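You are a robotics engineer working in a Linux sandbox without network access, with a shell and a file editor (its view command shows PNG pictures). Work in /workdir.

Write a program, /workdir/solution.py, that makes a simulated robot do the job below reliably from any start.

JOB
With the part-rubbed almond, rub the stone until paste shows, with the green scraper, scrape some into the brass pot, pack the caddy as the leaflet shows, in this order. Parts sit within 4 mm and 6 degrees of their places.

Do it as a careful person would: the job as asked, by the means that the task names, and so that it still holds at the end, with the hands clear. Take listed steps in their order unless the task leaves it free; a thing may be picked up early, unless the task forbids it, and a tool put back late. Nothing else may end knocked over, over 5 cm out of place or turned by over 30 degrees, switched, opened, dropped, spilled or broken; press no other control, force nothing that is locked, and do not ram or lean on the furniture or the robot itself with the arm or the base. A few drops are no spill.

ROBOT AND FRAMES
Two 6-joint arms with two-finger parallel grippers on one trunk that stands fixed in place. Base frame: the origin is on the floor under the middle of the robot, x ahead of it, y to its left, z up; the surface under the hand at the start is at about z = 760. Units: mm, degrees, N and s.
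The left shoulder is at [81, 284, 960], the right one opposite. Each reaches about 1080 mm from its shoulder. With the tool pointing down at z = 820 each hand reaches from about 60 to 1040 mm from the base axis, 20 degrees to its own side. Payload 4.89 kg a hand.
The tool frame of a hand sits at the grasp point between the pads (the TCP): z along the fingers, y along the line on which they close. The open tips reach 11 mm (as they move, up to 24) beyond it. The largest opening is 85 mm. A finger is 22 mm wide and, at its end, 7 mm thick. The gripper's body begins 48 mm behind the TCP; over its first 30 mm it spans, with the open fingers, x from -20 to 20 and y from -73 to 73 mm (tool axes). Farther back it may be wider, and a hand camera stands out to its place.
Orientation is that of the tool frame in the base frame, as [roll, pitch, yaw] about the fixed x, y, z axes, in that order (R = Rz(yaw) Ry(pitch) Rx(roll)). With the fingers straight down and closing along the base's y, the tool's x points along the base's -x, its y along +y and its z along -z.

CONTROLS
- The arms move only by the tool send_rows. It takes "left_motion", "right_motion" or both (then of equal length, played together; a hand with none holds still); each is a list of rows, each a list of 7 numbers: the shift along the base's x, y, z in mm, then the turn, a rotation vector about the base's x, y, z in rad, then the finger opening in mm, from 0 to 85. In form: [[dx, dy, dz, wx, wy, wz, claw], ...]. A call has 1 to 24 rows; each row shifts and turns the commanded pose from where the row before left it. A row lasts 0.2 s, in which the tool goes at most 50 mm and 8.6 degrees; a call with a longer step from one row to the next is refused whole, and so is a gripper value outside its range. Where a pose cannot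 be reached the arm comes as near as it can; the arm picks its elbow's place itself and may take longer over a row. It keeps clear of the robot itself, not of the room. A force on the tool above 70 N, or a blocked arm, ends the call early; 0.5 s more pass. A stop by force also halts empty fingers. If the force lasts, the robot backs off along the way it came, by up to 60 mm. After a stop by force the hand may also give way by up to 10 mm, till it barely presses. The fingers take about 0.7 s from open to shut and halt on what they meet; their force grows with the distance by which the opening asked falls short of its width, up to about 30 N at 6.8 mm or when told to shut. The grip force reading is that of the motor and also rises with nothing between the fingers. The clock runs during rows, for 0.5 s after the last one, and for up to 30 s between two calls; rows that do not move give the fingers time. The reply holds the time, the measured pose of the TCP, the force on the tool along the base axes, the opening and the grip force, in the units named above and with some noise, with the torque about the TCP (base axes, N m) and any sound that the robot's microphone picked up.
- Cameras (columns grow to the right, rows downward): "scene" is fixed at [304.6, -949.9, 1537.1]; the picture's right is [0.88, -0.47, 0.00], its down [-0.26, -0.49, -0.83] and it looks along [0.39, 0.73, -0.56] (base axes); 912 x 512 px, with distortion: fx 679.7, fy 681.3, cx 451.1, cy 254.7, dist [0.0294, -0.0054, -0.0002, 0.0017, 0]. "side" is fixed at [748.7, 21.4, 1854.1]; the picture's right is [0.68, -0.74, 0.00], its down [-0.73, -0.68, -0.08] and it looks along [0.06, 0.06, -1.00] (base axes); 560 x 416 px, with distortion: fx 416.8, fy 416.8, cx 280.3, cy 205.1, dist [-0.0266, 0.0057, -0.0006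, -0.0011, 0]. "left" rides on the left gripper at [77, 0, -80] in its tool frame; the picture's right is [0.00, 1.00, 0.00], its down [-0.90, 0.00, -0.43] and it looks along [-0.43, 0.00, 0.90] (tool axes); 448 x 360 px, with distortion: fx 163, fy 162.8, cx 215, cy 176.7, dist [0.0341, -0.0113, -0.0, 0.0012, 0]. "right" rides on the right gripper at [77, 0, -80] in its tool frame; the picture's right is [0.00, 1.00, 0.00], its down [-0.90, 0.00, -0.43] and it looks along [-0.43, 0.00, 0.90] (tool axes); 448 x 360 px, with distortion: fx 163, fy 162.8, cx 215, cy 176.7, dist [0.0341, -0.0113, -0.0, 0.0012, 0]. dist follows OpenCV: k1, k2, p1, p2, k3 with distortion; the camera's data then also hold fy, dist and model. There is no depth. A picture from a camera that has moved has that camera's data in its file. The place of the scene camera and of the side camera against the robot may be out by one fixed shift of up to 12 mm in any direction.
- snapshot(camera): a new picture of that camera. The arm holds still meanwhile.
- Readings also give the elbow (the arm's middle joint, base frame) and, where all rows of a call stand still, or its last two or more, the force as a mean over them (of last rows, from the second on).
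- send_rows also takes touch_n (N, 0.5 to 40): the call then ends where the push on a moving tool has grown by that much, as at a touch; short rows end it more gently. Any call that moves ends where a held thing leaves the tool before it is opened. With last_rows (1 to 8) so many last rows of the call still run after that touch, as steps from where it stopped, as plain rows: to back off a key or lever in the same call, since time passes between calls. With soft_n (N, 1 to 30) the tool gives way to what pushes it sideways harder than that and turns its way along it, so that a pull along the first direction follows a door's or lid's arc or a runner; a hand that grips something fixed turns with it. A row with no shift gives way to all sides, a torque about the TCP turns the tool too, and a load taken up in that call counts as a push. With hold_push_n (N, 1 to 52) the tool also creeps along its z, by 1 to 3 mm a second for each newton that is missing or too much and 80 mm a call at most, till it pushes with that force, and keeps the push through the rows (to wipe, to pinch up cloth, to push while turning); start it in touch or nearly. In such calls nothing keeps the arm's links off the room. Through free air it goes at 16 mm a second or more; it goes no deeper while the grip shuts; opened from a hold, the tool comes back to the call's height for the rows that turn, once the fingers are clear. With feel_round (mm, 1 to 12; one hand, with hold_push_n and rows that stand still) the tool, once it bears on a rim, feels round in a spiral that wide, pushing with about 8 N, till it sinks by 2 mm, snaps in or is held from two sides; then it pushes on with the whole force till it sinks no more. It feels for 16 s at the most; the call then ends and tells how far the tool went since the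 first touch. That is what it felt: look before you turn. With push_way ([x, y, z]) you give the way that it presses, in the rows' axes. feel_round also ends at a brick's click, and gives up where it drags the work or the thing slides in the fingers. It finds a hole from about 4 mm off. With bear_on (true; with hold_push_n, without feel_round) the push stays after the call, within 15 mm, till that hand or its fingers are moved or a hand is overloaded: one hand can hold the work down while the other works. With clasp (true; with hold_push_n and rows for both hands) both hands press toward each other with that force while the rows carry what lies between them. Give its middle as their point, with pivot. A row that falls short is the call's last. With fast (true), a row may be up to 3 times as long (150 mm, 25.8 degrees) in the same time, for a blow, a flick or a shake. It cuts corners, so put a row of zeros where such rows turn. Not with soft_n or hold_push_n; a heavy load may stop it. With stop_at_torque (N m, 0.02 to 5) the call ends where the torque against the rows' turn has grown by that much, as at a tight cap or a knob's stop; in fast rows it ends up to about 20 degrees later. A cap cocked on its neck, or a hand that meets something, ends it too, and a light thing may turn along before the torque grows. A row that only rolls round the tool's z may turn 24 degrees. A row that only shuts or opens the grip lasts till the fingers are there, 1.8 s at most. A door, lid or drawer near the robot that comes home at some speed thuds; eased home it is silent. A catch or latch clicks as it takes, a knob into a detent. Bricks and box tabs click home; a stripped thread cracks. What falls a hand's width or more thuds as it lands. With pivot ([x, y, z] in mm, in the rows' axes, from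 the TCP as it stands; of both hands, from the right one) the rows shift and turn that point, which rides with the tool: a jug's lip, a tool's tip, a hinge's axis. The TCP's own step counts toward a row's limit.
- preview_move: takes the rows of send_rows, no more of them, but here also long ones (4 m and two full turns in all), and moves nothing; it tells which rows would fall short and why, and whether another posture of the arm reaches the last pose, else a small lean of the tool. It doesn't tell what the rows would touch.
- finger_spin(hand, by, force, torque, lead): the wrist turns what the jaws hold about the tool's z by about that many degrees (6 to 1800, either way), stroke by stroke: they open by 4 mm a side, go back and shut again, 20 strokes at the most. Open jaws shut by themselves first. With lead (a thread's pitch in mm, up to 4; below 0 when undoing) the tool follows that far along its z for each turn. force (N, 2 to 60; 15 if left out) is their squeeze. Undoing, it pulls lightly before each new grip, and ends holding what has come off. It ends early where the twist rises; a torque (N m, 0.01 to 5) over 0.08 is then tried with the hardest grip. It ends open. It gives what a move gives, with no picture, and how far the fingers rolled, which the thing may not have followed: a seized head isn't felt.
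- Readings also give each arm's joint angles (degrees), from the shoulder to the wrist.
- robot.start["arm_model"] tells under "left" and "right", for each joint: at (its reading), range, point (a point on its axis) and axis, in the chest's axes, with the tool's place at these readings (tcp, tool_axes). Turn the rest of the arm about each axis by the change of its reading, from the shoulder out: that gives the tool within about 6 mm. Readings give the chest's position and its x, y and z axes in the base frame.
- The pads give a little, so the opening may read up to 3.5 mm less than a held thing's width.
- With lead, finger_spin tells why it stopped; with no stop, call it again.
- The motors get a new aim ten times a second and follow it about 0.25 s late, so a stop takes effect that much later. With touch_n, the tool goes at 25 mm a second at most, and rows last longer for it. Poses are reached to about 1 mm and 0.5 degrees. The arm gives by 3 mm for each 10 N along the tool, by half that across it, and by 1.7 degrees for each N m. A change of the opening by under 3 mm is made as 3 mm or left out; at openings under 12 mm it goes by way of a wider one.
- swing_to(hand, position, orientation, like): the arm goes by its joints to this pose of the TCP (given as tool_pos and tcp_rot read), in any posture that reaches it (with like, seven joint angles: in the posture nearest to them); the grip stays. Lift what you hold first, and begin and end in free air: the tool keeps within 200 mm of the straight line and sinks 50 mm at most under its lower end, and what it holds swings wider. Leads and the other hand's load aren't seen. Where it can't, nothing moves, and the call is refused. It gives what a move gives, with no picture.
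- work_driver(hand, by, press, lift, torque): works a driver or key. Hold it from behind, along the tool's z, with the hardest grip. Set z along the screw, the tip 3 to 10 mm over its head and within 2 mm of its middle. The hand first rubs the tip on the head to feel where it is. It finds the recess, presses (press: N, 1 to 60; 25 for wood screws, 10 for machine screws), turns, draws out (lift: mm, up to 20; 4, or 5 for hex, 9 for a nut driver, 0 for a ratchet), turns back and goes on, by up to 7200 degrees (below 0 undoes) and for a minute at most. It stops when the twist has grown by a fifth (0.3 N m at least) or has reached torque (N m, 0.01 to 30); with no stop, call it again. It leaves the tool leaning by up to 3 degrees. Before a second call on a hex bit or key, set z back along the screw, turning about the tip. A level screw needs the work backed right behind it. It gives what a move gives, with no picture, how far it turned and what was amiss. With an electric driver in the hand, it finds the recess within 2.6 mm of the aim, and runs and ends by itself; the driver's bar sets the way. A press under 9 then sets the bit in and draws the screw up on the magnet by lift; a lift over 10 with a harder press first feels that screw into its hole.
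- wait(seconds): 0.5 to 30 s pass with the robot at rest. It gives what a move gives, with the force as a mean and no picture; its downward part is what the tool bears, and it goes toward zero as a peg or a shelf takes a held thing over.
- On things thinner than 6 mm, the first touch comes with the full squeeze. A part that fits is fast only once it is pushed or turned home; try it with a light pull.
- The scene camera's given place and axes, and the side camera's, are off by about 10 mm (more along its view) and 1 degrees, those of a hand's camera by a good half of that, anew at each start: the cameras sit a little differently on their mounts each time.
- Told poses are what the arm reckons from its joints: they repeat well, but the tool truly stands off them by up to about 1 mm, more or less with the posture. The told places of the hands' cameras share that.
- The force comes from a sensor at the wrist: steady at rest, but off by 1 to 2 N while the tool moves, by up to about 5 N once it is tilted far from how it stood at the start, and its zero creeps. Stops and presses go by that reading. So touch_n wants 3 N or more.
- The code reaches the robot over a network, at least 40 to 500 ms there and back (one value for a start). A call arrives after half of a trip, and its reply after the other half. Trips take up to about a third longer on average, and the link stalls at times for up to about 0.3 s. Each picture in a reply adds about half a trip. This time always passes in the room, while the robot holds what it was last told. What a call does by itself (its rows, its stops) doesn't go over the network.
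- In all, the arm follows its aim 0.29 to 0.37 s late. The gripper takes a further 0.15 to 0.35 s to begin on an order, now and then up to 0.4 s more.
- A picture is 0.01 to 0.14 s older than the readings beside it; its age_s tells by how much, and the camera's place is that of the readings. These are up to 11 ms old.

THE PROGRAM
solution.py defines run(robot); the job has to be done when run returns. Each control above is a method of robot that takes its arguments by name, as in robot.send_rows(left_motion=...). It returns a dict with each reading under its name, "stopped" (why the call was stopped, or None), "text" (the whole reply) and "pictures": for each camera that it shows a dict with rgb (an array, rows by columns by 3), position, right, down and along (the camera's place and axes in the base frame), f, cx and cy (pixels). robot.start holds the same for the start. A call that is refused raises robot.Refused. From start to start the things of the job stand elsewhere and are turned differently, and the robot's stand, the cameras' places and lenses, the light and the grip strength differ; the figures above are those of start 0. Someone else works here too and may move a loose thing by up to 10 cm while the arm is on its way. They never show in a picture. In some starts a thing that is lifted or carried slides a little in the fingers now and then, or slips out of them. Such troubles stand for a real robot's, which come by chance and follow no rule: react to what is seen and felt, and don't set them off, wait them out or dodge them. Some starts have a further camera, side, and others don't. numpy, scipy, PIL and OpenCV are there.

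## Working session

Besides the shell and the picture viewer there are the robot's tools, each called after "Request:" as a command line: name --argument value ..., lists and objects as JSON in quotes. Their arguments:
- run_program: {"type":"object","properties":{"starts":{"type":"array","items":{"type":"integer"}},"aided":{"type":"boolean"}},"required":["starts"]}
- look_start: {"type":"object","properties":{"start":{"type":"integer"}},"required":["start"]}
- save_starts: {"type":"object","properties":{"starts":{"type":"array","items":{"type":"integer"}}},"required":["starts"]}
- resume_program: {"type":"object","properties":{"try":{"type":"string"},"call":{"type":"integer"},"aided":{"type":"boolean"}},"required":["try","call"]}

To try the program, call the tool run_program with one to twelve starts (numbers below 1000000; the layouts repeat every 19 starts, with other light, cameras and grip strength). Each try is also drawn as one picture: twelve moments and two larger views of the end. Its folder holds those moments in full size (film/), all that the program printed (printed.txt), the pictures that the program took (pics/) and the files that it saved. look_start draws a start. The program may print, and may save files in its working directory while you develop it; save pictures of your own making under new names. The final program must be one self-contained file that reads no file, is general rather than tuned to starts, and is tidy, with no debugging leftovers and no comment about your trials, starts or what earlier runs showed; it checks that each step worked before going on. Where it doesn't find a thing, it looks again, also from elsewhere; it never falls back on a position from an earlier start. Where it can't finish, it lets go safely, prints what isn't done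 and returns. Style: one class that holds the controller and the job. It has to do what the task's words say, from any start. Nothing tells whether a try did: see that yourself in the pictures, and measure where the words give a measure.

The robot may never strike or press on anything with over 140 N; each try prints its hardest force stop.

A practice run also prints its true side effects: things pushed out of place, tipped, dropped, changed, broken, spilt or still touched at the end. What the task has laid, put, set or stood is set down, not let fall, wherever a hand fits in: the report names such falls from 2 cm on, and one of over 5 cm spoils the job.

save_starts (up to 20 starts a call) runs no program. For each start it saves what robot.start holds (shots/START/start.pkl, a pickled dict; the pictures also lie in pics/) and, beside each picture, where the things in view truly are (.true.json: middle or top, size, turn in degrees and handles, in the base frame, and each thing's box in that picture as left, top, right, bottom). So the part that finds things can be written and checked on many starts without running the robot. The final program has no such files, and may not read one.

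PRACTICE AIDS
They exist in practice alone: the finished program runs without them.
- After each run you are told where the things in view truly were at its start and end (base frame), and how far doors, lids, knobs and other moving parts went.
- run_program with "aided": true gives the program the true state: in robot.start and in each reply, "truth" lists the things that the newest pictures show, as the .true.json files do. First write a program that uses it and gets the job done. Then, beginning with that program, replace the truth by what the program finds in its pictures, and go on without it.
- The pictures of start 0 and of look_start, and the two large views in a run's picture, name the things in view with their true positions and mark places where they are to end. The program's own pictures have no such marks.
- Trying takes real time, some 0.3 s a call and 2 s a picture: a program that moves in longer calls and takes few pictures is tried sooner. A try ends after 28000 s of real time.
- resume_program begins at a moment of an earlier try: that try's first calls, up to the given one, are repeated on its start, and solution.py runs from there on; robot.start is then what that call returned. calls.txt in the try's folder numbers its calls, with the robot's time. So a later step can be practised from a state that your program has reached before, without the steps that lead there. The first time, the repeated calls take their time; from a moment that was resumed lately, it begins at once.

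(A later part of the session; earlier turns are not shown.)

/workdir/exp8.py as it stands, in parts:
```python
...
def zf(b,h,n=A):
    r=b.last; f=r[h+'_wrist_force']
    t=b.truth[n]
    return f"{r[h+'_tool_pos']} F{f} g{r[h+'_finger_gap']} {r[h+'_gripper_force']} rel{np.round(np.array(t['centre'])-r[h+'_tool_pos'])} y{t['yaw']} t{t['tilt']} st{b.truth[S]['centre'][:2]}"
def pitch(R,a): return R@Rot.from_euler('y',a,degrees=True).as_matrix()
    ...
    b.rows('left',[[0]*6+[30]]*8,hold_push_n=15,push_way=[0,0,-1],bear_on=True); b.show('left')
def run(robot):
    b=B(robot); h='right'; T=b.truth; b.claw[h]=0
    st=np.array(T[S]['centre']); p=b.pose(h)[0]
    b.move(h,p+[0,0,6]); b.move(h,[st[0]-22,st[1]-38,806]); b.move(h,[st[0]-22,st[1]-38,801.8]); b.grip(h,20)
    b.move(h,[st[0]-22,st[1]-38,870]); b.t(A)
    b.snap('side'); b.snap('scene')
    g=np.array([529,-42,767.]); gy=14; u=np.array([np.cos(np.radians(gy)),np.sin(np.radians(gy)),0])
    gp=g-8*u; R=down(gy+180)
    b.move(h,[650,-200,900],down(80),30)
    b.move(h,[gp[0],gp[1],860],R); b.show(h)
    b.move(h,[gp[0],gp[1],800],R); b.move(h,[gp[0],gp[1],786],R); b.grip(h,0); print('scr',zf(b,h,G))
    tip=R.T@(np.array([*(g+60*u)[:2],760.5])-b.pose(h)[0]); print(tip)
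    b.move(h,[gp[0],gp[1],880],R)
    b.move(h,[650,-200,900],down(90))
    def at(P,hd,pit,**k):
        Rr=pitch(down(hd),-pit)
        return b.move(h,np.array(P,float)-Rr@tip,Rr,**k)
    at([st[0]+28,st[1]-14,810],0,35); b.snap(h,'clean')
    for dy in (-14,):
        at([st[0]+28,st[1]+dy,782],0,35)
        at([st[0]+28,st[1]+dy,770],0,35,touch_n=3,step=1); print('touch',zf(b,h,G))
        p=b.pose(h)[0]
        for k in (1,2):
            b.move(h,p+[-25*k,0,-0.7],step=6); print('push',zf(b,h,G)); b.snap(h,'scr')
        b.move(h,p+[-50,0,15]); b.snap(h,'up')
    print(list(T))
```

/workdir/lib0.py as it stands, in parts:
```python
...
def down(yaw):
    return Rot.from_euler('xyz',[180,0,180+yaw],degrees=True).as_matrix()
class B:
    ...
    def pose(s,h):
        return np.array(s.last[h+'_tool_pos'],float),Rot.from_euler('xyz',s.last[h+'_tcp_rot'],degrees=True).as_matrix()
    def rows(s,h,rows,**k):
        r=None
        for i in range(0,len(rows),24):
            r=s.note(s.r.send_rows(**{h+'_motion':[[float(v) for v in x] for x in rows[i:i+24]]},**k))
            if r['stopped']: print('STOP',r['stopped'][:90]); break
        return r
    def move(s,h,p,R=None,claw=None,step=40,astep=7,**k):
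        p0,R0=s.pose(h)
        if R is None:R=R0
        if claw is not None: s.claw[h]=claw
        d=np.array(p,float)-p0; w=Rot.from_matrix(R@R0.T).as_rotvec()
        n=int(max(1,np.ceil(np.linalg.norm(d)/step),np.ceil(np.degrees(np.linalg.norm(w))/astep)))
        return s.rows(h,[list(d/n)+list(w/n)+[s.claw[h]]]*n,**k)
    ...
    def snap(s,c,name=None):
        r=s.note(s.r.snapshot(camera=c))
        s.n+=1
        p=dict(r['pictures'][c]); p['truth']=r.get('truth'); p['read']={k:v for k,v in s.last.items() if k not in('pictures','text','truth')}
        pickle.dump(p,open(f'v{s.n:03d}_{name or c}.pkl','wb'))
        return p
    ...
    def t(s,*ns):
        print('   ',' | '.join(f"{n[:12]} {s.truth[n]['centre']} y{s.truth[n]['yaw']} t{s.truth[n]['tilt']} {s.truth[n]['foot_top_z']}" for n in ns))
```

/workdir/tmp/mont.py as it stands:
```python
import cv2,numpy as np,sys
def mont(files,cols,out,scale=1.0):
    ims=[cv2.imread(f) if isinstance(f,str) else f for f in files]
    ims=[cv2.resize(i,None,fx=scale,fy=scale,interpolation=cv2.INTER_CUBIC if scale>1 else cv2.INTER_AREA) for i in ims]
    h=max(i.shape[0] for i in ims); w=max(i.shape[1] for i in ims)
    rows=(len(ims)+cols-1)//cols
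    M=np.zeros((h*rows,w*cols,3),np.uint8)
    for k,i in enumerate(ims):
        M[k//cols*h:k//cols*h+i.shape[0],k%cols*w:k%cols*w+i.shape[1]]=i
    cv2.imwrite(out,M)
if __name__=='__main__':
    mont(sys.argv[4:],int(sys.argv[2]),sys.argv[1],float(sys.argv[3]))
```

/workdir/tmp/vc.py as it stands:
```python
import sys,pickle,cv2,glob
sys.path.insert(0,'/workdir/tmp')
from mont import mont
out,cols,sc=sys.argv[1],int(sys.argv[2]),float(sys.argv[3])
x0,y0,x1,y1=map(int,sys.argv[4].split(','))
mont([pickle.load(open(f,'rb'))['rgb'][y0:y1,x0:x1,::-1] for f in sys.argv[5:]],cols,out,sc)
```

Request:
resume_program --try "022_start17" --call 35 --aided true

```text
start 17: the program ran to its end; ended at 168 s after 24 calls; force stops 0; side effects: stone is still touched; scraper is still touched; picture: runs/024_start17/film.png
truly, at the start (base frame, mm): part-rubbed almond middle [789.0, -202.0, 779.0], turned 149.0 degrees; rubbing stone middle [791.0, -188.0, 769.0], turned -89.0 degrees; green scraper middle [529.0, -42.0, 767.0], turned 14.0 degrees; brass pot middle [690.0, -403.0, 773.0], turned -92.0 degrees; teak caddy middle [582.0, -246.0, 769.0], turned -97.0 degrees; face-pack spatula middle [504.0, -569.0, 764.0], turned -110.0 degrees; sandalwood stick middle [592.0, 52.0, 768.0], turned 8.0 degrees; turmeric root middle [601.0, 101.0, 767.0], turned -5.0 degrees; nutmeg middle [579.0, 169.0, 769.0], turned -4.0 degrees; pot lid middle [584.0, -474.0, 773.0], turned -89.0 degrees; almond middle [713.0, 121.0, 764.0], turned 26.0 degrees; small steel bowl middle [720.0, -497.0, 775.0], turned -94.0 degrees; almond middle [737.0, 36.0, 768.0], turned 101.0 degrees; almond middle [699.0, -26.0, 764.0], turned -54.0 degrees; wide steel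 bowl middle [753.0, 32.0, 776.0], turned -94.0 degrees; almond middle [757.0, 47.0, 768.0], turned 76.0 degrees
truly, at the end (base frame, mm): part-rubbed almond middle [770.0, -222.0, 779.0], turned 146.0 degrees; rubbing stone middle [792.0, -187.0, 769.0], turned -89.0 degrees; green scraper middle [815.0, -201.0, 829.0], turned -180.0 degrees; brass pot middle [690.0, -403.0, 773.0], turned -92.0 degrees; teak caddy middle [582.0, -246.0, 769.0], turned -97.0 degrees; face-pack spatula middle [504.0, -569.0, 764.0], turned -110.0 degrees; sandalwood stick middle [592.0, 52.0, 768.0], turned 8.0 degrees; turmeric root middle [601.0, 101.0, 767.0], turned -5.0 degrees; nutmeg middle [579.0, 169.0, 769.0], turned -4.0 degrees; pot lid middle [584.0, -474.0, 773.0], turned -89.0 degrees; fluted steel plate middle [792.0, -181.0, 771.0], turned -89.0 degrees; almond middle [699.0, -26.0, 764.0], turned -54.0 degrees; almond middle [752.0, 18.0, 768.0], turned -74.0 degrees; almond middle [773.0, 30.0, 768.0], turned -89.0 degrees; wide steel bowl middle [753.0, 32.0, 776.0], turned -94.0 degrees; almond middle [737.0, 36.0, 768.0], turned 101.0 degrees
    part-rubbed  [771.0, -222.0, 779.0] y146.0 t0 [775.0, 782.0]
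 140.9 [520.6, -43.3, 859.3] [179.8, 0.0, 14.1] F [0.0, -0.4, -0.2] T [0.06, 0.0, 0.0] gap 30.0 0.0
scr [521.2, -43.9, 786.1] F[-0.4, 0.4, 0.2] g14.0 34.1 rel[  8.   2. -19.] y14.0 t0 st[793.0, -187.0]
[6.80279583e+01 4.34289058e-02 2.56000000e+01]
STOP stopped in row 9 (right hand): the force on the tool changed by as much as was asked; the 
touch [861.5, -201.2, 835.6] F[0.5, -0.9, 0.0] g14.0 33.8 rel[  4.  -1. -21.] y180.0 t35 st[793.0, -187.0]
push [837.4, -201.1, 835.7] F[2.3, -0.3, 1.8] g14.0 33.8 rel[  5.  -1. -20.] y180.0 t36 st[793.0, -187.0]
push [811.8, -201.7, 835.8] F[4.1, -0.2, 4.8] g14.0 33.6 rel[  4.  -0. -20.] y180.0 t36 st[792.0, -187.0]
['part-rubbed almond', 'rubbing stone', 'green scraper', 'brass pot', 'teak caddy', 'face-pack spatula', 'sandalwood stick', 'turmeric root', 'nutmeg', 'pot lid', 'fluted steel plate', 'almond', 'wide steel bowl']
```

```bash
cd /workdir; python3 tmp/vc.py tmp/a.png 4 2.2 120,40,320,280 $(ls runs/024*/v*.pkl | grep -v -e scene -e side)
```

```text
(no output)
```

View /workdir/tmp/a.png

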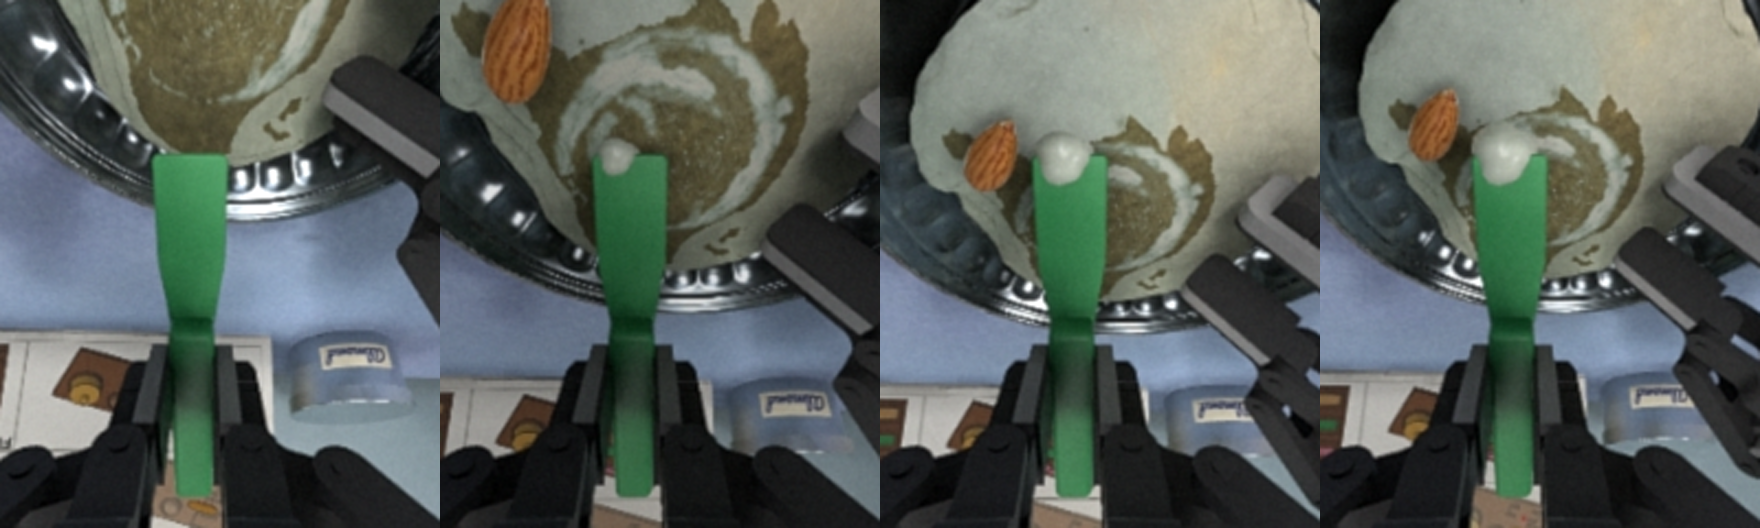

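```bash
cd /workdir; tail -2 runs/024*/calls.txt; python3 - <<'E'
s=open('exp7.py').read()
s=s[:s.index('def run')]+'''def run(robot):
    b=B(robot); h='right'; T=b.truth; b.claw[h]=0
    tip=np.array([68,0,25.6]); po=np.array([690,-403.])
    def at(P,hd,pit,**k):
        Rr=pitch(down(hd),-pit)
        return b.move(h,np.array(P,float)-Rr@tip,Rr,**k)
    b.move(h,b.pose(h)[0]+[0,0,30])
    at([po[0]-6,po[1],820],0,55); b.snap(h,'over')
    at([po[0]-6,po[1],772],0,55); b.snap(h,'in')
    at([po[0]-6,po[1],752],0,55,touch_n=3,step=1); print('touch',zf(b,h,G)); b.snap(h,'floor')
    p=b.pose(h)[0]
    b.move(h,p+[0,0,18]); b.snap(h,'up')
    b.move(h,p+[0,0,2]);b.move(h,p+[0,0,-10],touch_n=3,step=1); p=b.pose(h)[0]
    b.move(h,p+[10,0,-0.3],step=2); print('drag',zf(b,h,G)); b.t(PO)
    b.move(h,p+[10,0,18]); b.snap(h,'dragged')
    b.move(h,p+[10,0,8]); b.move(h,p+[40,0,8],touch_n=3,step=1); print('rim',zf(b,h,G)); b.t(PO); b.snap(h,'rim')
    p=b.pose(h)[0]; u=b.pose(h)[1][:,0]
    b.move(h,p-u*30,step=3); print('wiped',zf(b,h,G)); b.t(PO); b.snap(h,'wiped')
    b.move(h,p-u*30+[0,0,20]); b.snap(h,'wiped')
    print(list(T))
'''
open('exp8.py','w').write(s)
E
cat lib0.py exp8.py > solution.py
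```

```text
58 167.4 s send_rows
59 167.9 s snapshot
```

Request:
resume_program --try "024_start17" --call 59 --aided true

```text
start 17: the program ran to its end; ended at 204 s after 22 calls; force stops 0; side effects: stone is still touched; scraper is still touched; picture: runs/025_start17/film.png
truly, at the start (base frame, mm): part-rubbed almond middle [789.0, -202.0, 779.0], turned 149.0 degrees; rubbing stone middle [791.0, -188.0, 769.0], turned -89.0 degrees; green scraper middle [529.0, -42.0, 767.0], turned 14.0 degrees; brass pot middle [690.0, -403.0, 773.0], turned -92.0 degrees; teak caddy middle [582.0, -246.0, 769.0], turned -97.0 degrees; face-pack spatula middle [504.0, -569.0, 764.0], turned -110.0 degrees; sandalwood stick middle [592.0, 52.0, 768.0], turned 8.0 degrees; turmeric root middle [601.0, 101.0, 767.0], turned -5.0 degrees; nutmeg middle [579.0, 169.0, 769.0], turned -4.0 degrees; pot lid middle [584.0, -474.0, 773.0], turned -89.0 degrees; almond middle [713.0, 121.0, 764.0], turned 26.0 degrees; small steel bowl middle [720.0, -497.0, 775.0], turned -94.0 degrees; almond middle [737.0, 36.0, 768.0], turned 101.0 degrees; almond middle [699.0, -26.0, 764.0], turned -54.0 degrees; wide steel bowl middle [753.0, 32.0, 776.0], turned -94.0 degrees; almond middle [757.0, 47.0, 768.0], turned 76.0 degrees
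truly, at the end (base frame, mm): part-rubbed almond middle [770.0, -222.0, 779.0], turned 146.0 degrees; rubbing stone middle [793.0, -187.0, 769.0], turned -88.0 degrees; green scraper middle [770.0, -403.0, 870.0], turned -180.0 degrees; brass pot middle [715.0, -404.0, 773.0], turned -94.0 degrees; teak caddy middle [582.0, -246.0, 769.0], turned -97.0 degrees; face-pack spatula middle [504.0, -569.0, 764.0], turned -110.0 degrees; sandalwood stick middle [592.0, 52.0, 768.0], turned 8.0 degrees; turmeric root middle [601.0, 101.0, 767.0], turned -5.0 degrees; nutmeg middle [579.0, 169.0, 769.0], turned -4.0 degrees; pot lid middle [584.0, -474.0, 773.0], turned -89.0 degrees; fluted steel plate middle [792.0, -181.0, 771.0], turned -89.0 degrees; small steel bowl middle [720.0, -497.0, 775.0], turned -94.0 degrees; almond middle [699.0, -26.0, 764.0], turned -54.0 degrees; almond middle [752.0, 18.0, 768.0], turned -74.0 degrees; almond middle [773.0, 30.0, 768.0], turned -89.0 degrees; wide steel bowl middle [753.0, 32.0, 776.0], turned -94.0 degrees
STOP stopped in row 11 (right hand): the force on the tool changed by as much as was asked; the
touch [702.1, -403.4, 834.6] F[0.7, -0.4, 0.1] g14.0 34.5 rel[ 11.  -1. -18.] y-180.0 t55 st[792.0, -187.0]
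STOP stopped in row 4 (right hand): the force on the tool changed by as much as was asked; the 
drag [712.5, -403.6, 835.1] F[0.1, -0.8, 0.0] g14.0 33.4 rel[ 10.  -0. -18.] y-180.0 t55 st[793.0, -187.0]
    brass pot [690.0, -403.0, 773.0] y-92.0 t0 [760.0, 786.0]
rim [742.4, -402.8, 843.4] F[0.3, -0.3, -0.3] g14.0 34.0 rel[ 11.  -0. -17.] y-180.0 t55 st[793.0, -187.0]
    brass pot [713.0, -403.0, 773.0] y-94.0 t0 [760.0, 786.0]
wiped [760.4, -403.3, 866.6] F[0.8, -1.0, -0.6] g14.0 34.0 rel[ 11.  -1. -18.] y-180.0 t55 st[793.0, -187.0]
    brass pot [715.0, -404.0, 773.0] y-94.0 t0 [760.0, 786.0]
['part-rubbed almond', 'rubbing stone', 'green scraper', 'brass pot', 'teak caddy', 'face-pack spatula', 'sandalwood stick', 'turmeric root', 'nutmeg', 'pot lid', 'fluted steel plate', 'almond', 'wide steel bowl', 'small steel bowl']
```

```bash
cd /workdir; python3 tmp/vc.py tmp/a.png 4 2.2 120,10,320,220 $(ls runs/025*/v*.pkl | grep -v -e scene -e side)
```

```text
(no output)
```

View /workdir/tmp/a.png

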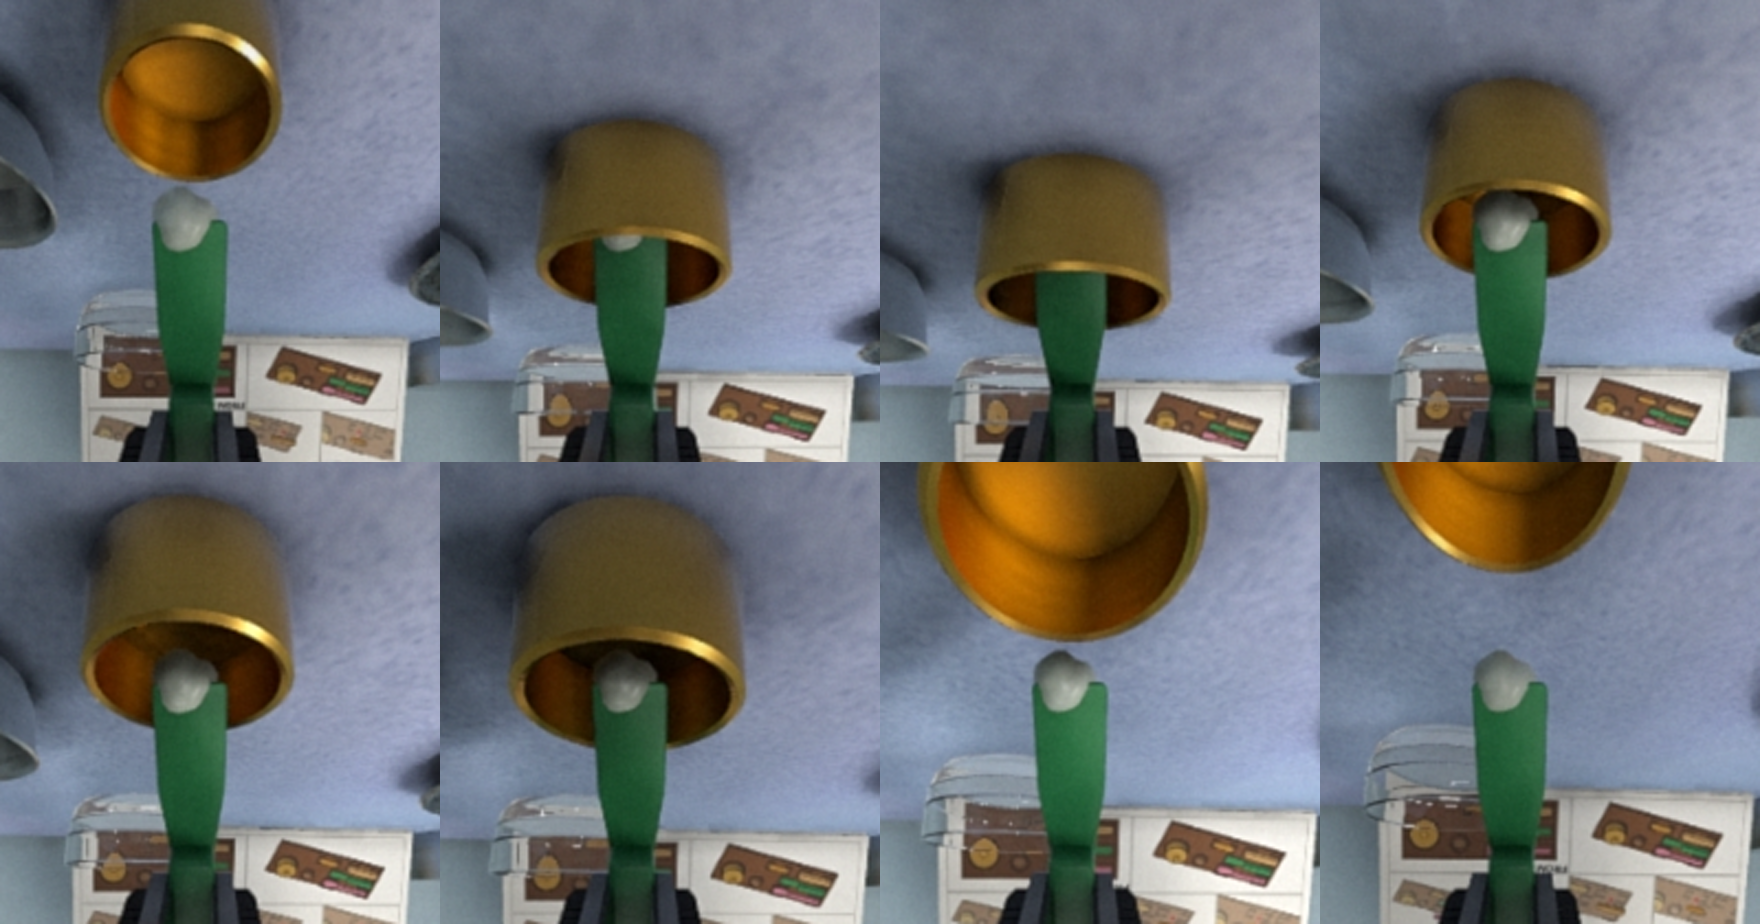

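```bash
cd /workdir; python3 - <<'E'
s=open('exp7.py').read()
s=s[:s.index('def run')]+'''def run(robot):
    b=B(robot); h='right'; T=b.truth; b.claw[h]=0
    tip=np.array([68,0,25.6]); po=np.array([690,-403.])
    def at(P,hd,pit,**k):
        Rr=pitch(down(hd),-pit)
        return b.move(h,np.array(P,float)-Rr@tip,Rr,**k)
    def look(tag):
        po[:]=T[PO]['centre'][:2]; print(tag,po)
        b.move(h,b.pose(h)[0]+[0,0,30])
        at([po[0]+16,po[1],803],0,40); b.snap(h,tag)
    b.move(h,b.pose(h)[0]+[0,0,30])
    at([po[0]-10,po[1],820],0,50)
    at([po[0]-10,po[1],768],0,50)
    at([po[0]-10,po[1],752],0,50,touch_n=3,step=1); print('touch',zf(b,h,G))
    p=b.pose(h)[0]
    b.rows(h,[[0,0,-1,0,0,0,0]]+[[2,0,0,0,0,0,0]]*6); print('drag',zf(b,h,G)); look('floor')
    at([po[0]-4,po[1],790],0,25)
    at([po[0]-4,po[1],779],0,25)
    at([po[0]-4,po[1],765],0,25,touch_n=3,step=1); print('touch',zf(b,h,G))
    u=b.pose(h)[1][:,0]
    b.rows(h,[[0,0,-0.7,0,0,0,0]]+[[*(-u*3),0,0,0,0]]*6); print('wipe',zf(b,h,G))
    b.rows(h,[[0,0,-0.3,0,0,0,0]]+[[*(-u*3),0,0,0,0]]*6); print('wipe',zf(b,h,G)); look('rim')
    at([po[0]-4,po[1],790],0,25)
    at([po[0]-4,po[1],779],0,25)
    at([po[0]-4,po[1],765],0,25,touch_n=3,step=1); print('touch',zf(b,h,G))
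    b.rows(h,[[0,0,20,0,0,0,0],[0]*7,[0,0,-22,0,0,0,0],[0]*7]+[[0,0,22,0,0,0,0],[0]*7,[0,0,-22,0,0,0,0],[0]*7]*3); print('tap',zf(b,h,G)); look('tap')
    at([po[0],po[1],800],0,55)
    b.rows(h,[[0,0,80,0,0,0,0],[0]*7,[0,0,-80,0,0,0,0],[0]*7]*3,fast=True); look('flick')
    print(list(T))
'''
open('exp8.py','w').write(s)
E
cat lib0.py exp8.py > solution.py
```

```text
(no output)
```

Request:
resume_program --try "024_start17" --call 59 --aided true

```text
start 17: the program crashed; ended at 178 s after 5 calls; force stops 0; side effects: stone is still touched; scraper is still touched; picture: runs/026_start17/film.png
truly, at the start (base frame, mm): part-rubbed almond middle [789.0, -202.0, 779.0], turned 149.0 degrees; rubbing stone middle [791.0, -188.0, 769.0], turned -89.0 degrees; green scraper middle [529.0, -42.0, 767.0], turned 14.0 degrees; brass pot middle [690.0, -403.0, 773.0], turned -92.0 degrees; teak caddy middle [582.0, -246.0, 769.0], turned -97.0 degrees; face-pack spatula middle [504.0, -569.0, 764.0], turned -110.0 degrees; sandalwood stick middle [592.0, 52.0, 768.0], turned 8.0 degrees; turmeric root middle [601.0, 101.0, 767.0], turned -5.0 degrees; nutmeg middle [579.0, 169.0, 769.0], turned -4.0 degrees; pot lid middle [584.0, -474.0, 773.0], turned -89.0 degrees; almond middle [713.0, 121.0, 764.0], turned 26.0 degrees; small steel bowl middle [720.0, -497.0, 775.0], turned -94.0 degrees; almond middle [737.0, 36.0, 768.0], turned 101.0 degrees; almond middle [699.0, -26.0, 764.0], turned -54.0 degrees; wide steel bowl middle [753.0, 32.0, 776.0], turned -94.0 degrees; almond middle [757.0, 47.0, 768.0], turned 76.0 degrees
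truly, at the end (base frame, mm): part-rubbed almond middle [770.0, -222.0, 779.0], turned 146.0 degrees; rubbing stone middle [792.0, -188.0, 769.0], turned -88.0 degrees; green scraper middle [726.0, -404.0, 814.0], turned 180.0 degrees; brass pot middle [691.0, -403.0, 773.0], turned -92.0 degrees; teak caddy middle [582.0, -246.0, 769.0], turned -97.0 degrees; face-pack spatula middle [504.0, -569.0, 764.0], turned -110.0 degrees; sandalwood stick middle [592.0, 52.0, 768.0], turned 8.0 degrees; turmeric root middle [601.0, 101.0, 767.0], turned -5.0 degrees; nutmeg middle [579.0, 169.0, 769.0], turned -4.0 degrees; pot lid middle [584.0, -474.0, 773.0], turned -89.0 degrees; fluted steel plate middle [792.0, -181.0, 771.0], turned -89.0 degrees; small steel bowl middle [720.0, -497.0, 775.0], turned -94.0 degrees; almond middle [699.0, -26.0, 764.0], turned -54.0 degrees; almond middle [752.0, 18.0, 768.0], turned -74.0 degrees; almond middle [773.0, 30.0, 768.0], turned -89.0 degrees; wide steel bowl middle [753.0, 32.0, 776.0], turned -94.0 degrees
STOP stopped in row 6 (right hand): the force on the tool changed by as much as was asked; the 
touch [703.7, -403.8, 833.2] F[0.5, -0.3, 0.1] g14.0 33.9 rel[ 10.  -0. -18.] y180.0 t51 st[792.0, -187.0]
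drag [716.3, -403.3, 832.3] F[0.1, -0.1, 2.0] g14.0 33.6 rel[ 10.  -1. -18.] y180.0 t49 st[792.0, -188.0]
Traceback (most recent call last):
  File "solution.py", line 76, in run
    b.rows(h,[[0,0,-1,0,0,0,0]]+[[2,0,0,0,0,0,0]]*6); print('drag',zf(b,h,G)); look('floor')
                                                                               ~~~~^^^^^^^^^
  File "solution.py", line 68, in look
    po[:]=T[PO]['centre'][:2]; print(tag,po)
          ~^^^^
KeyError: 'brass pot'
```

```bash
cd /workdir; python3 tmp/vc.py tmp/a.png 4 2.2 120,0,320,200 $(ls runs/026*/v*.pkl | grep -v -e scene -e side)
```

```text
ls: cannot access 'runs/026*/v*.pkl': No such file or directory
Traceback (most recent call last):
  File "/workdir/tmp/vc.py", line 6, in <module>
    mont([pickle.load(open(f,'rb'))['rgb'][y0:y1,x0:x1,::-1] for f in sys.argv[5:]],cols,out,sc)
    ~~~~^^^^^^^^^^^^^^^^^^^^^^^^^^^^^^^^^^^^^^^^^^^^^^^^^^^^^^^^^^^^^^^^^^^^^^^^^^^^^^^^^^^^^^^^
  File "/workdir/tmp/mont.py", line 5, in mont
    h=max(i.shape[0] for i in ims); w=max(i.shape[1] for i in ims)
ValueError: max() iterable argument is empty
```

View /workdir/tmp/a.png

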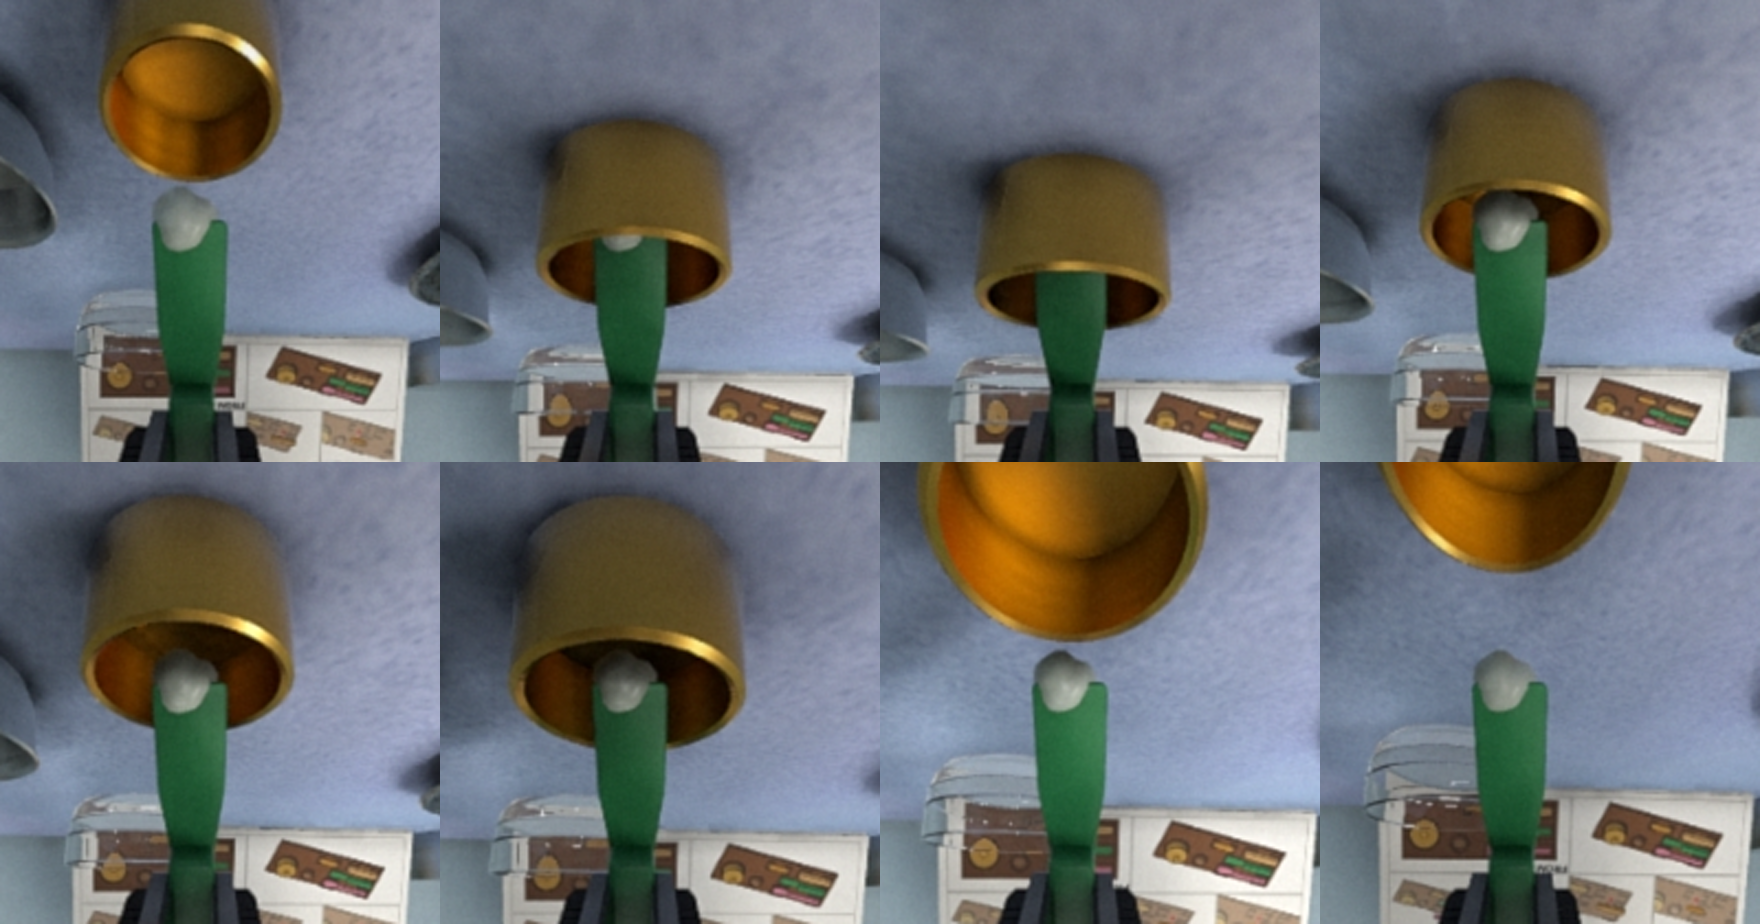

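```bash
cd /workdir; ls; cat lib0.py; echo ------; cat exp8.py; ls runs
```

```text
exp1.py
exp2.py
exp3.py
exp4.py
exp5.py
exp6.py
exp7.py
exp8.py
lib0.py
pics
runs
shots
solution.py
start0
tmp
import numpy as np, pickle, cv2
from scipy.spatial.transform import Rotation as Rot
def down(yaw):
    return Rot.from_euler('xyz',[180,0,180+yaw],degrees=True).as_matrix()
class B:
    def __init__(s,robot):
        s.r=robot; s.last=robot.start; s.n=0
        s.claw={h:min(85,robot.start[h+'_finger_gap']) for h in ('left','right')}
        s.truth={}
        s.note(robot.start)
    def note(s,r):
        if 'left_tool_pos' in r: s.last=r
        tr=r.get('truth')
        if tr:
            for t in (tr['things'] if isinstance(tr,dict) else tr): s.truth[t['name']]=t
        return r
    def pose(s,h):
        return np.array(s.last[h+'_tool_pos'],float),Rot.from_euler('xyz',s.last[h+'_tcp_rot'],degrees=True).as_matrix()
    def rows(s,h,rows,**k):
        r=None
        for i in range(0,len(rows),24):
            r=s.note(s.r.send_rows(**{h+'_motion':[[float(v) for v in x] for x in rows[i:i+24]]},**k))
            if r['stopped']: print('STOP',r['stopped'][:90]); break
        return r
    def move(s,h,p,R=None,claw=None,step=40,astep=7,**k):
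        p0,R0=s.pose(h)
        if R is None:R=R0
        if claw is not None: s.claw[h]=claw
        d=np.array(p,float)-p0; w=Rot.from_matrix(R@R0.T).as_rotvec()
        n=int(max(1,np.ceil(np.linalg.norm(d)/step),np.ceil(np.degrees(np.linalg.norm(w))/astep)))
        return s.rows(h,[list(d/n)+list(w/n)+[s.claw[h]]]*n,**k)
    def grip(s,h,c):
        s.claw[h]=c
        return s.rows(h,[[0]*6+[c]])
    def snap(s,c,name=None):
        r=s.note(s.r.snapshot(camera=c))
        s.n+=1
        p=dict(r['pictures'][c]); p['truth']=r.get('truth'); p['read']={k:v for k,v in s.last.items() if k not in('pictures','text','truth')}
        pickle.dump(p,open(f'v{s.n:03d}_{name or c}.pkl','wb'))
        return p
    def show(s,h,tag=''):
        r=s.last
        print(tag,r['clock'],r[h+'_tool_pos'],r[h+'_tcp_rot'],'F',r[h+'_wrist_force'],'T',r[h+'_torque'],'gap',r[h+'_finger_gap'],r[h+'_gripper_force'])
    def t(s,*ns):
        print('   ',' | '.join(f"{n[:12]} {s.truth[n]['centre']} y{s.truth[n]['yaw']} t{s.truth[n]['tilt']} {s.truth[n]['foot_top_z']}" for n in ns))
------
A='part-rubbed almond'; S='rubbing stone'; G='green scraper'; PO='brass pot'
def zf(b,h,n=A):
    r=b.last; f=r[h+'_wrist_force']
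    t=b.truth[n]
    return f"{r[h+'_tool_pos']} F{f} g{r[h+'_finger_gap']} {r[h+'_gripper_force']} rel{np.round(np.array(t['centre'])-r[h+'_tool_pos'])} y{t['yaw']} t{t['tilt']} st{b.truth[S]['centre'][:2]}"
def pitch(R,a): return R@Rot.from_euler('y',a,degrees=True).as_matrix()
def hold(b):
    st=np.array(b.truth[S]['centre'])
    RL=pitch(down(-100),-45)
    tip=np.array([st[0]+6,st[1]+40,775])
    off=RL@np.array([11,0,24.0])
    b.move('left',tip-off+[0,60,90],RL,30)
    b.move('left',tip-off+[0,0,8],RL)
    b.move('left',tip-off+[0,0,-6],RL,touch_n=3,step=1); b.show('left')
    b.rows('left',[[0]*6+[30]]*8,hold_push_n=15,push_way=[0,0,-1],bear_on=True); b.show('left')
def run(robot):
    b=B(robot); h='right'; T=b.truth; b.claw[h]=0
    tip=np.array([68,0,25.6]); po=np.array([690,-403.])
    def at(P,hd,pit,**k):
        Rr=pitch(down(hd),-pit)
        return b.move(h,np.array(P,float)-Rr@tip,Rr,**k)
    def look(tag):
        po[:]=T[PO]['centre'][:2]; print(tag,po)
        b.move(h,b.pose(h)[0]+[0,0,30])
        at([po[0]+16,po[1],803],0,40); b.snap(h,tag)
    b.move(h,b.pose(h)[0]+[0,0,30])
    at([po[0]-10,po[1],820],0,50)
    at([po[0]-10,po[1],768],0,50)
    at([po[0]-10,po[1],752],0,50,touch_n=3,step=1); print('touch',zf(b,h,G))
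    p=b.pose(h)[0]
    b.rows(h,[[0,0,-1,0,0,0,0]]+[[2,0,0,0,0,0,0]]*6); print('drag',zf(b,h,G)); look('floor')
    at([po[0]-4,po[1],790],0,25)
    at([po[0]-4,po[1],779],0,25)
    at([po[0]-4,po[1],765],0,25,touch_n=3,step=1); print('touch',zf(b,h,G))
    u=b.pose(h)[1][:,0]
    b.rows(h,[[0,0,-0.7,0,0,0,0]]+[[*(-u*3),0,0,0,0]]*6); print('wipe',zf(b,h,G))
    b.rows(h,[[0,0,-0.3,0,0,0,0]]+[[*(-u*3),0,0,0,0]]*6); print('wipe',zf(b,h,G)); look('rim')
    at([po[0]-4,po[1],790],0,25)
    at([po[0]-4,po[1],779],0,25)
    at([po[0]-4,po[1],765],0,25,touch_n=3,step=1); print('touch',zf(b,h,G))
    b.rows(h,[[0,0,20,0,0,0,0],[0]*7,[0,0,-22,0,0,0,0],[0]*7]+[[0,0,22,0,0,0,0],[0]*7,[0,0,-22,0,0,0,0],[0]*7]*3); print('tap',zf(b,h,G)); look('tap')
    at([po[0],po[1],800],0,55)
    b.rows(h,[[0,0,80,0,0,0,0],[0]*7,[0,0,-80,0,0,0,0],[0]*7]*3,fast=True); look('flick')
    print(list(T))
002_start0
003_start0
004_start17
005_start17
006_start17
007_start17
008_start17
009_start17
010_start17
011_start17
012_start17
013_start17
014_start17
015_start17
016_start17
017_start17
018_start17
019_start17
020_start17
021_start17
022_start17
023_start17
024_start17
025_start17
026_start17
```

```bash
cd /workdir; cat tmp/geo.py; echo -----; cat tmp/vm.py; echo ----; cat tmp/vc.py; echo ----; cat exp7.py; nproc; free -g
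```

```text
import numpy as np,cv2,pickle
def proj(c,P):
    P=np.asarray(P,float)-c['position']
    x=P@c['right'];y=P@c['down'];z=P@c['along']
    x=x/z;y=y/z;k1,k2,p1,p2,k3=c['dist'];r2=x*x+y*y
    s=1+k1*r2+k2*r2*r2+k3*r2**3
    return np.stack([c['f']*(x*s+2*p1*x*y+p2*(r2+2*x*x))+c['cx'],c['fy']*(y*s+p1*(r2+2*y*y)+2*p2*x*y)+c['cy']],-1)
def ortho(c,ctr,yaw,hx,hy,res):
    u=np.arange(-hx,hx,res)+res/2;v=np.arange(hy,-hy,-res)-res/2
    U,V=np.meshgrid(u,v);a=np.radians(yaw)
    P=np.stack([ctr[0]+U*np.cos(a)-V*np.sin(a),ctr[1]+U*np.sin(a)+V*np.cos(a),U*0+ctr[2]],-1)
    m=proj(c,P).astype(np.float32)
    return cv2.remap(c['rgb'],m[...,0],m[...,1],cv2.INTER_CUBIC)
def L(f): return pickle.load(open(f,'rb'))
-----
import sys,pickle,cv2,glob
sys.path.insert(0,'/workdir/tmp')
from mont import mont
out,cols,sc=sys.argv[1],int(sys.argv[2]),float(sys.argv[3])
mont([pickle.load(open(f,'rb'))['rgb'][...,::-1] for f in sys.argv[4:]],cols,out,sc)
----
import sys,pickle,cv2,glob
sys.path.insert(0,'/workdir/tmp')
from mont import mont
out,cols,sc=sys.argv[1],int(sys.argv[2]),float(sys.argv[3])
x0,y0,x1,y1=map(int,sys.argv[4].split(','))
mont([pickle.load(open(f,'rb'))['rgb'][y0:y1,x0:x1,::-1] for f in sys.argv[5:]],cols,out,sc)
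----
A='part-rubbed almond'; S='rubbing stone'; G='green scraper'; PO='brass pot'
def zf(b,h,n=A):
    r=b.last; f=r[h+'_wrist_force']
    t=b.truth[n]
    return f"{r[h+'_tool_pos']} F{f} g{r[h+'_finger_gap']} {r[h+'_gripper_force']} rel{np.round(np.array(t['centre'])-r[h+'_tool_pos'])} y{t['yaw']} t{t['tilt']} st{b.truth[S]['centre'][:2]}"
def pitch(R,a): return R@Rot.from_euler('y',a,degrees=True).as_matrix()
def hold(b):
    st=np.array(b.truth[S]['centre'])
    RL=pitch(down(-100),-45)
    tip=np.array([st[0]+6,st[1]+40,775])
    off=RL@np.array([11,0,24.0])
    b.move('left',tip-off+[0,60,90],RL,30)
    b.move('left',tip-off+[0,0,8],RL)
    b.move('left',tip-off+[0,0,-6],RL,touch_n=3,step=1); b.show('left')
    b.rows('left',[[0]*6+[30]]*8,hold_push_n=15,push_way=[0,0,-1],bear_on=True); b.show('left')
def run(robot):
    b=B(robot); h='right'; T=b.truth; b.claw[h]=0
    st=np.array(T[S]['centre']); c=st[:2]+[0,-14]
    p=b.pose(h)[0]
    b.move(h,p+[0,0,5]); b.move(h,[c[0]+14,c[1],805])
    hold(b)
    b.move(h,[c[0]+14,c[1],790],touch_n=3,step=1); print('touch',zf(b,h))
    for j,(n,F) in enumerate([(24,3),(24,3),(24,3),(12,3),(12,3),(12,3),(12,4),(12,4),(12,4),(12,5),(12,5),(12,5),(8,5),(8,5),(8,5)]):
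        f=b.last[h+'_wrist_force'][2]
        dz=-np.clip(F-f,-2,3)*0.25
        ang=np.arange(25)*2*np.pi/n
        P=np.diff(14*np.c_[np.cos(ang),np.sin(ang)],axis=0)
        rows=[[d[0],d[1],dz if i==0 else 0,0,0,0,0] for i,d in enumerate(P)]
        b.rows(h,rows); print('rub',n,round(dz,2),zf(b,h),b.last['left_wrist_force'][2])
        if j%3==2: b.snap(h,'rub')
    p=b.pose(h)[0]
    b.move(h,p+[0,0,15]);b.move(h,p+[20,-30,15]); b.snap(h,'after'); print(list(b.truth))
2
               total        used        free      shared  buff/cache   available
Mem:               3           0           3           0           0           3
Swap:              0           0           0
```

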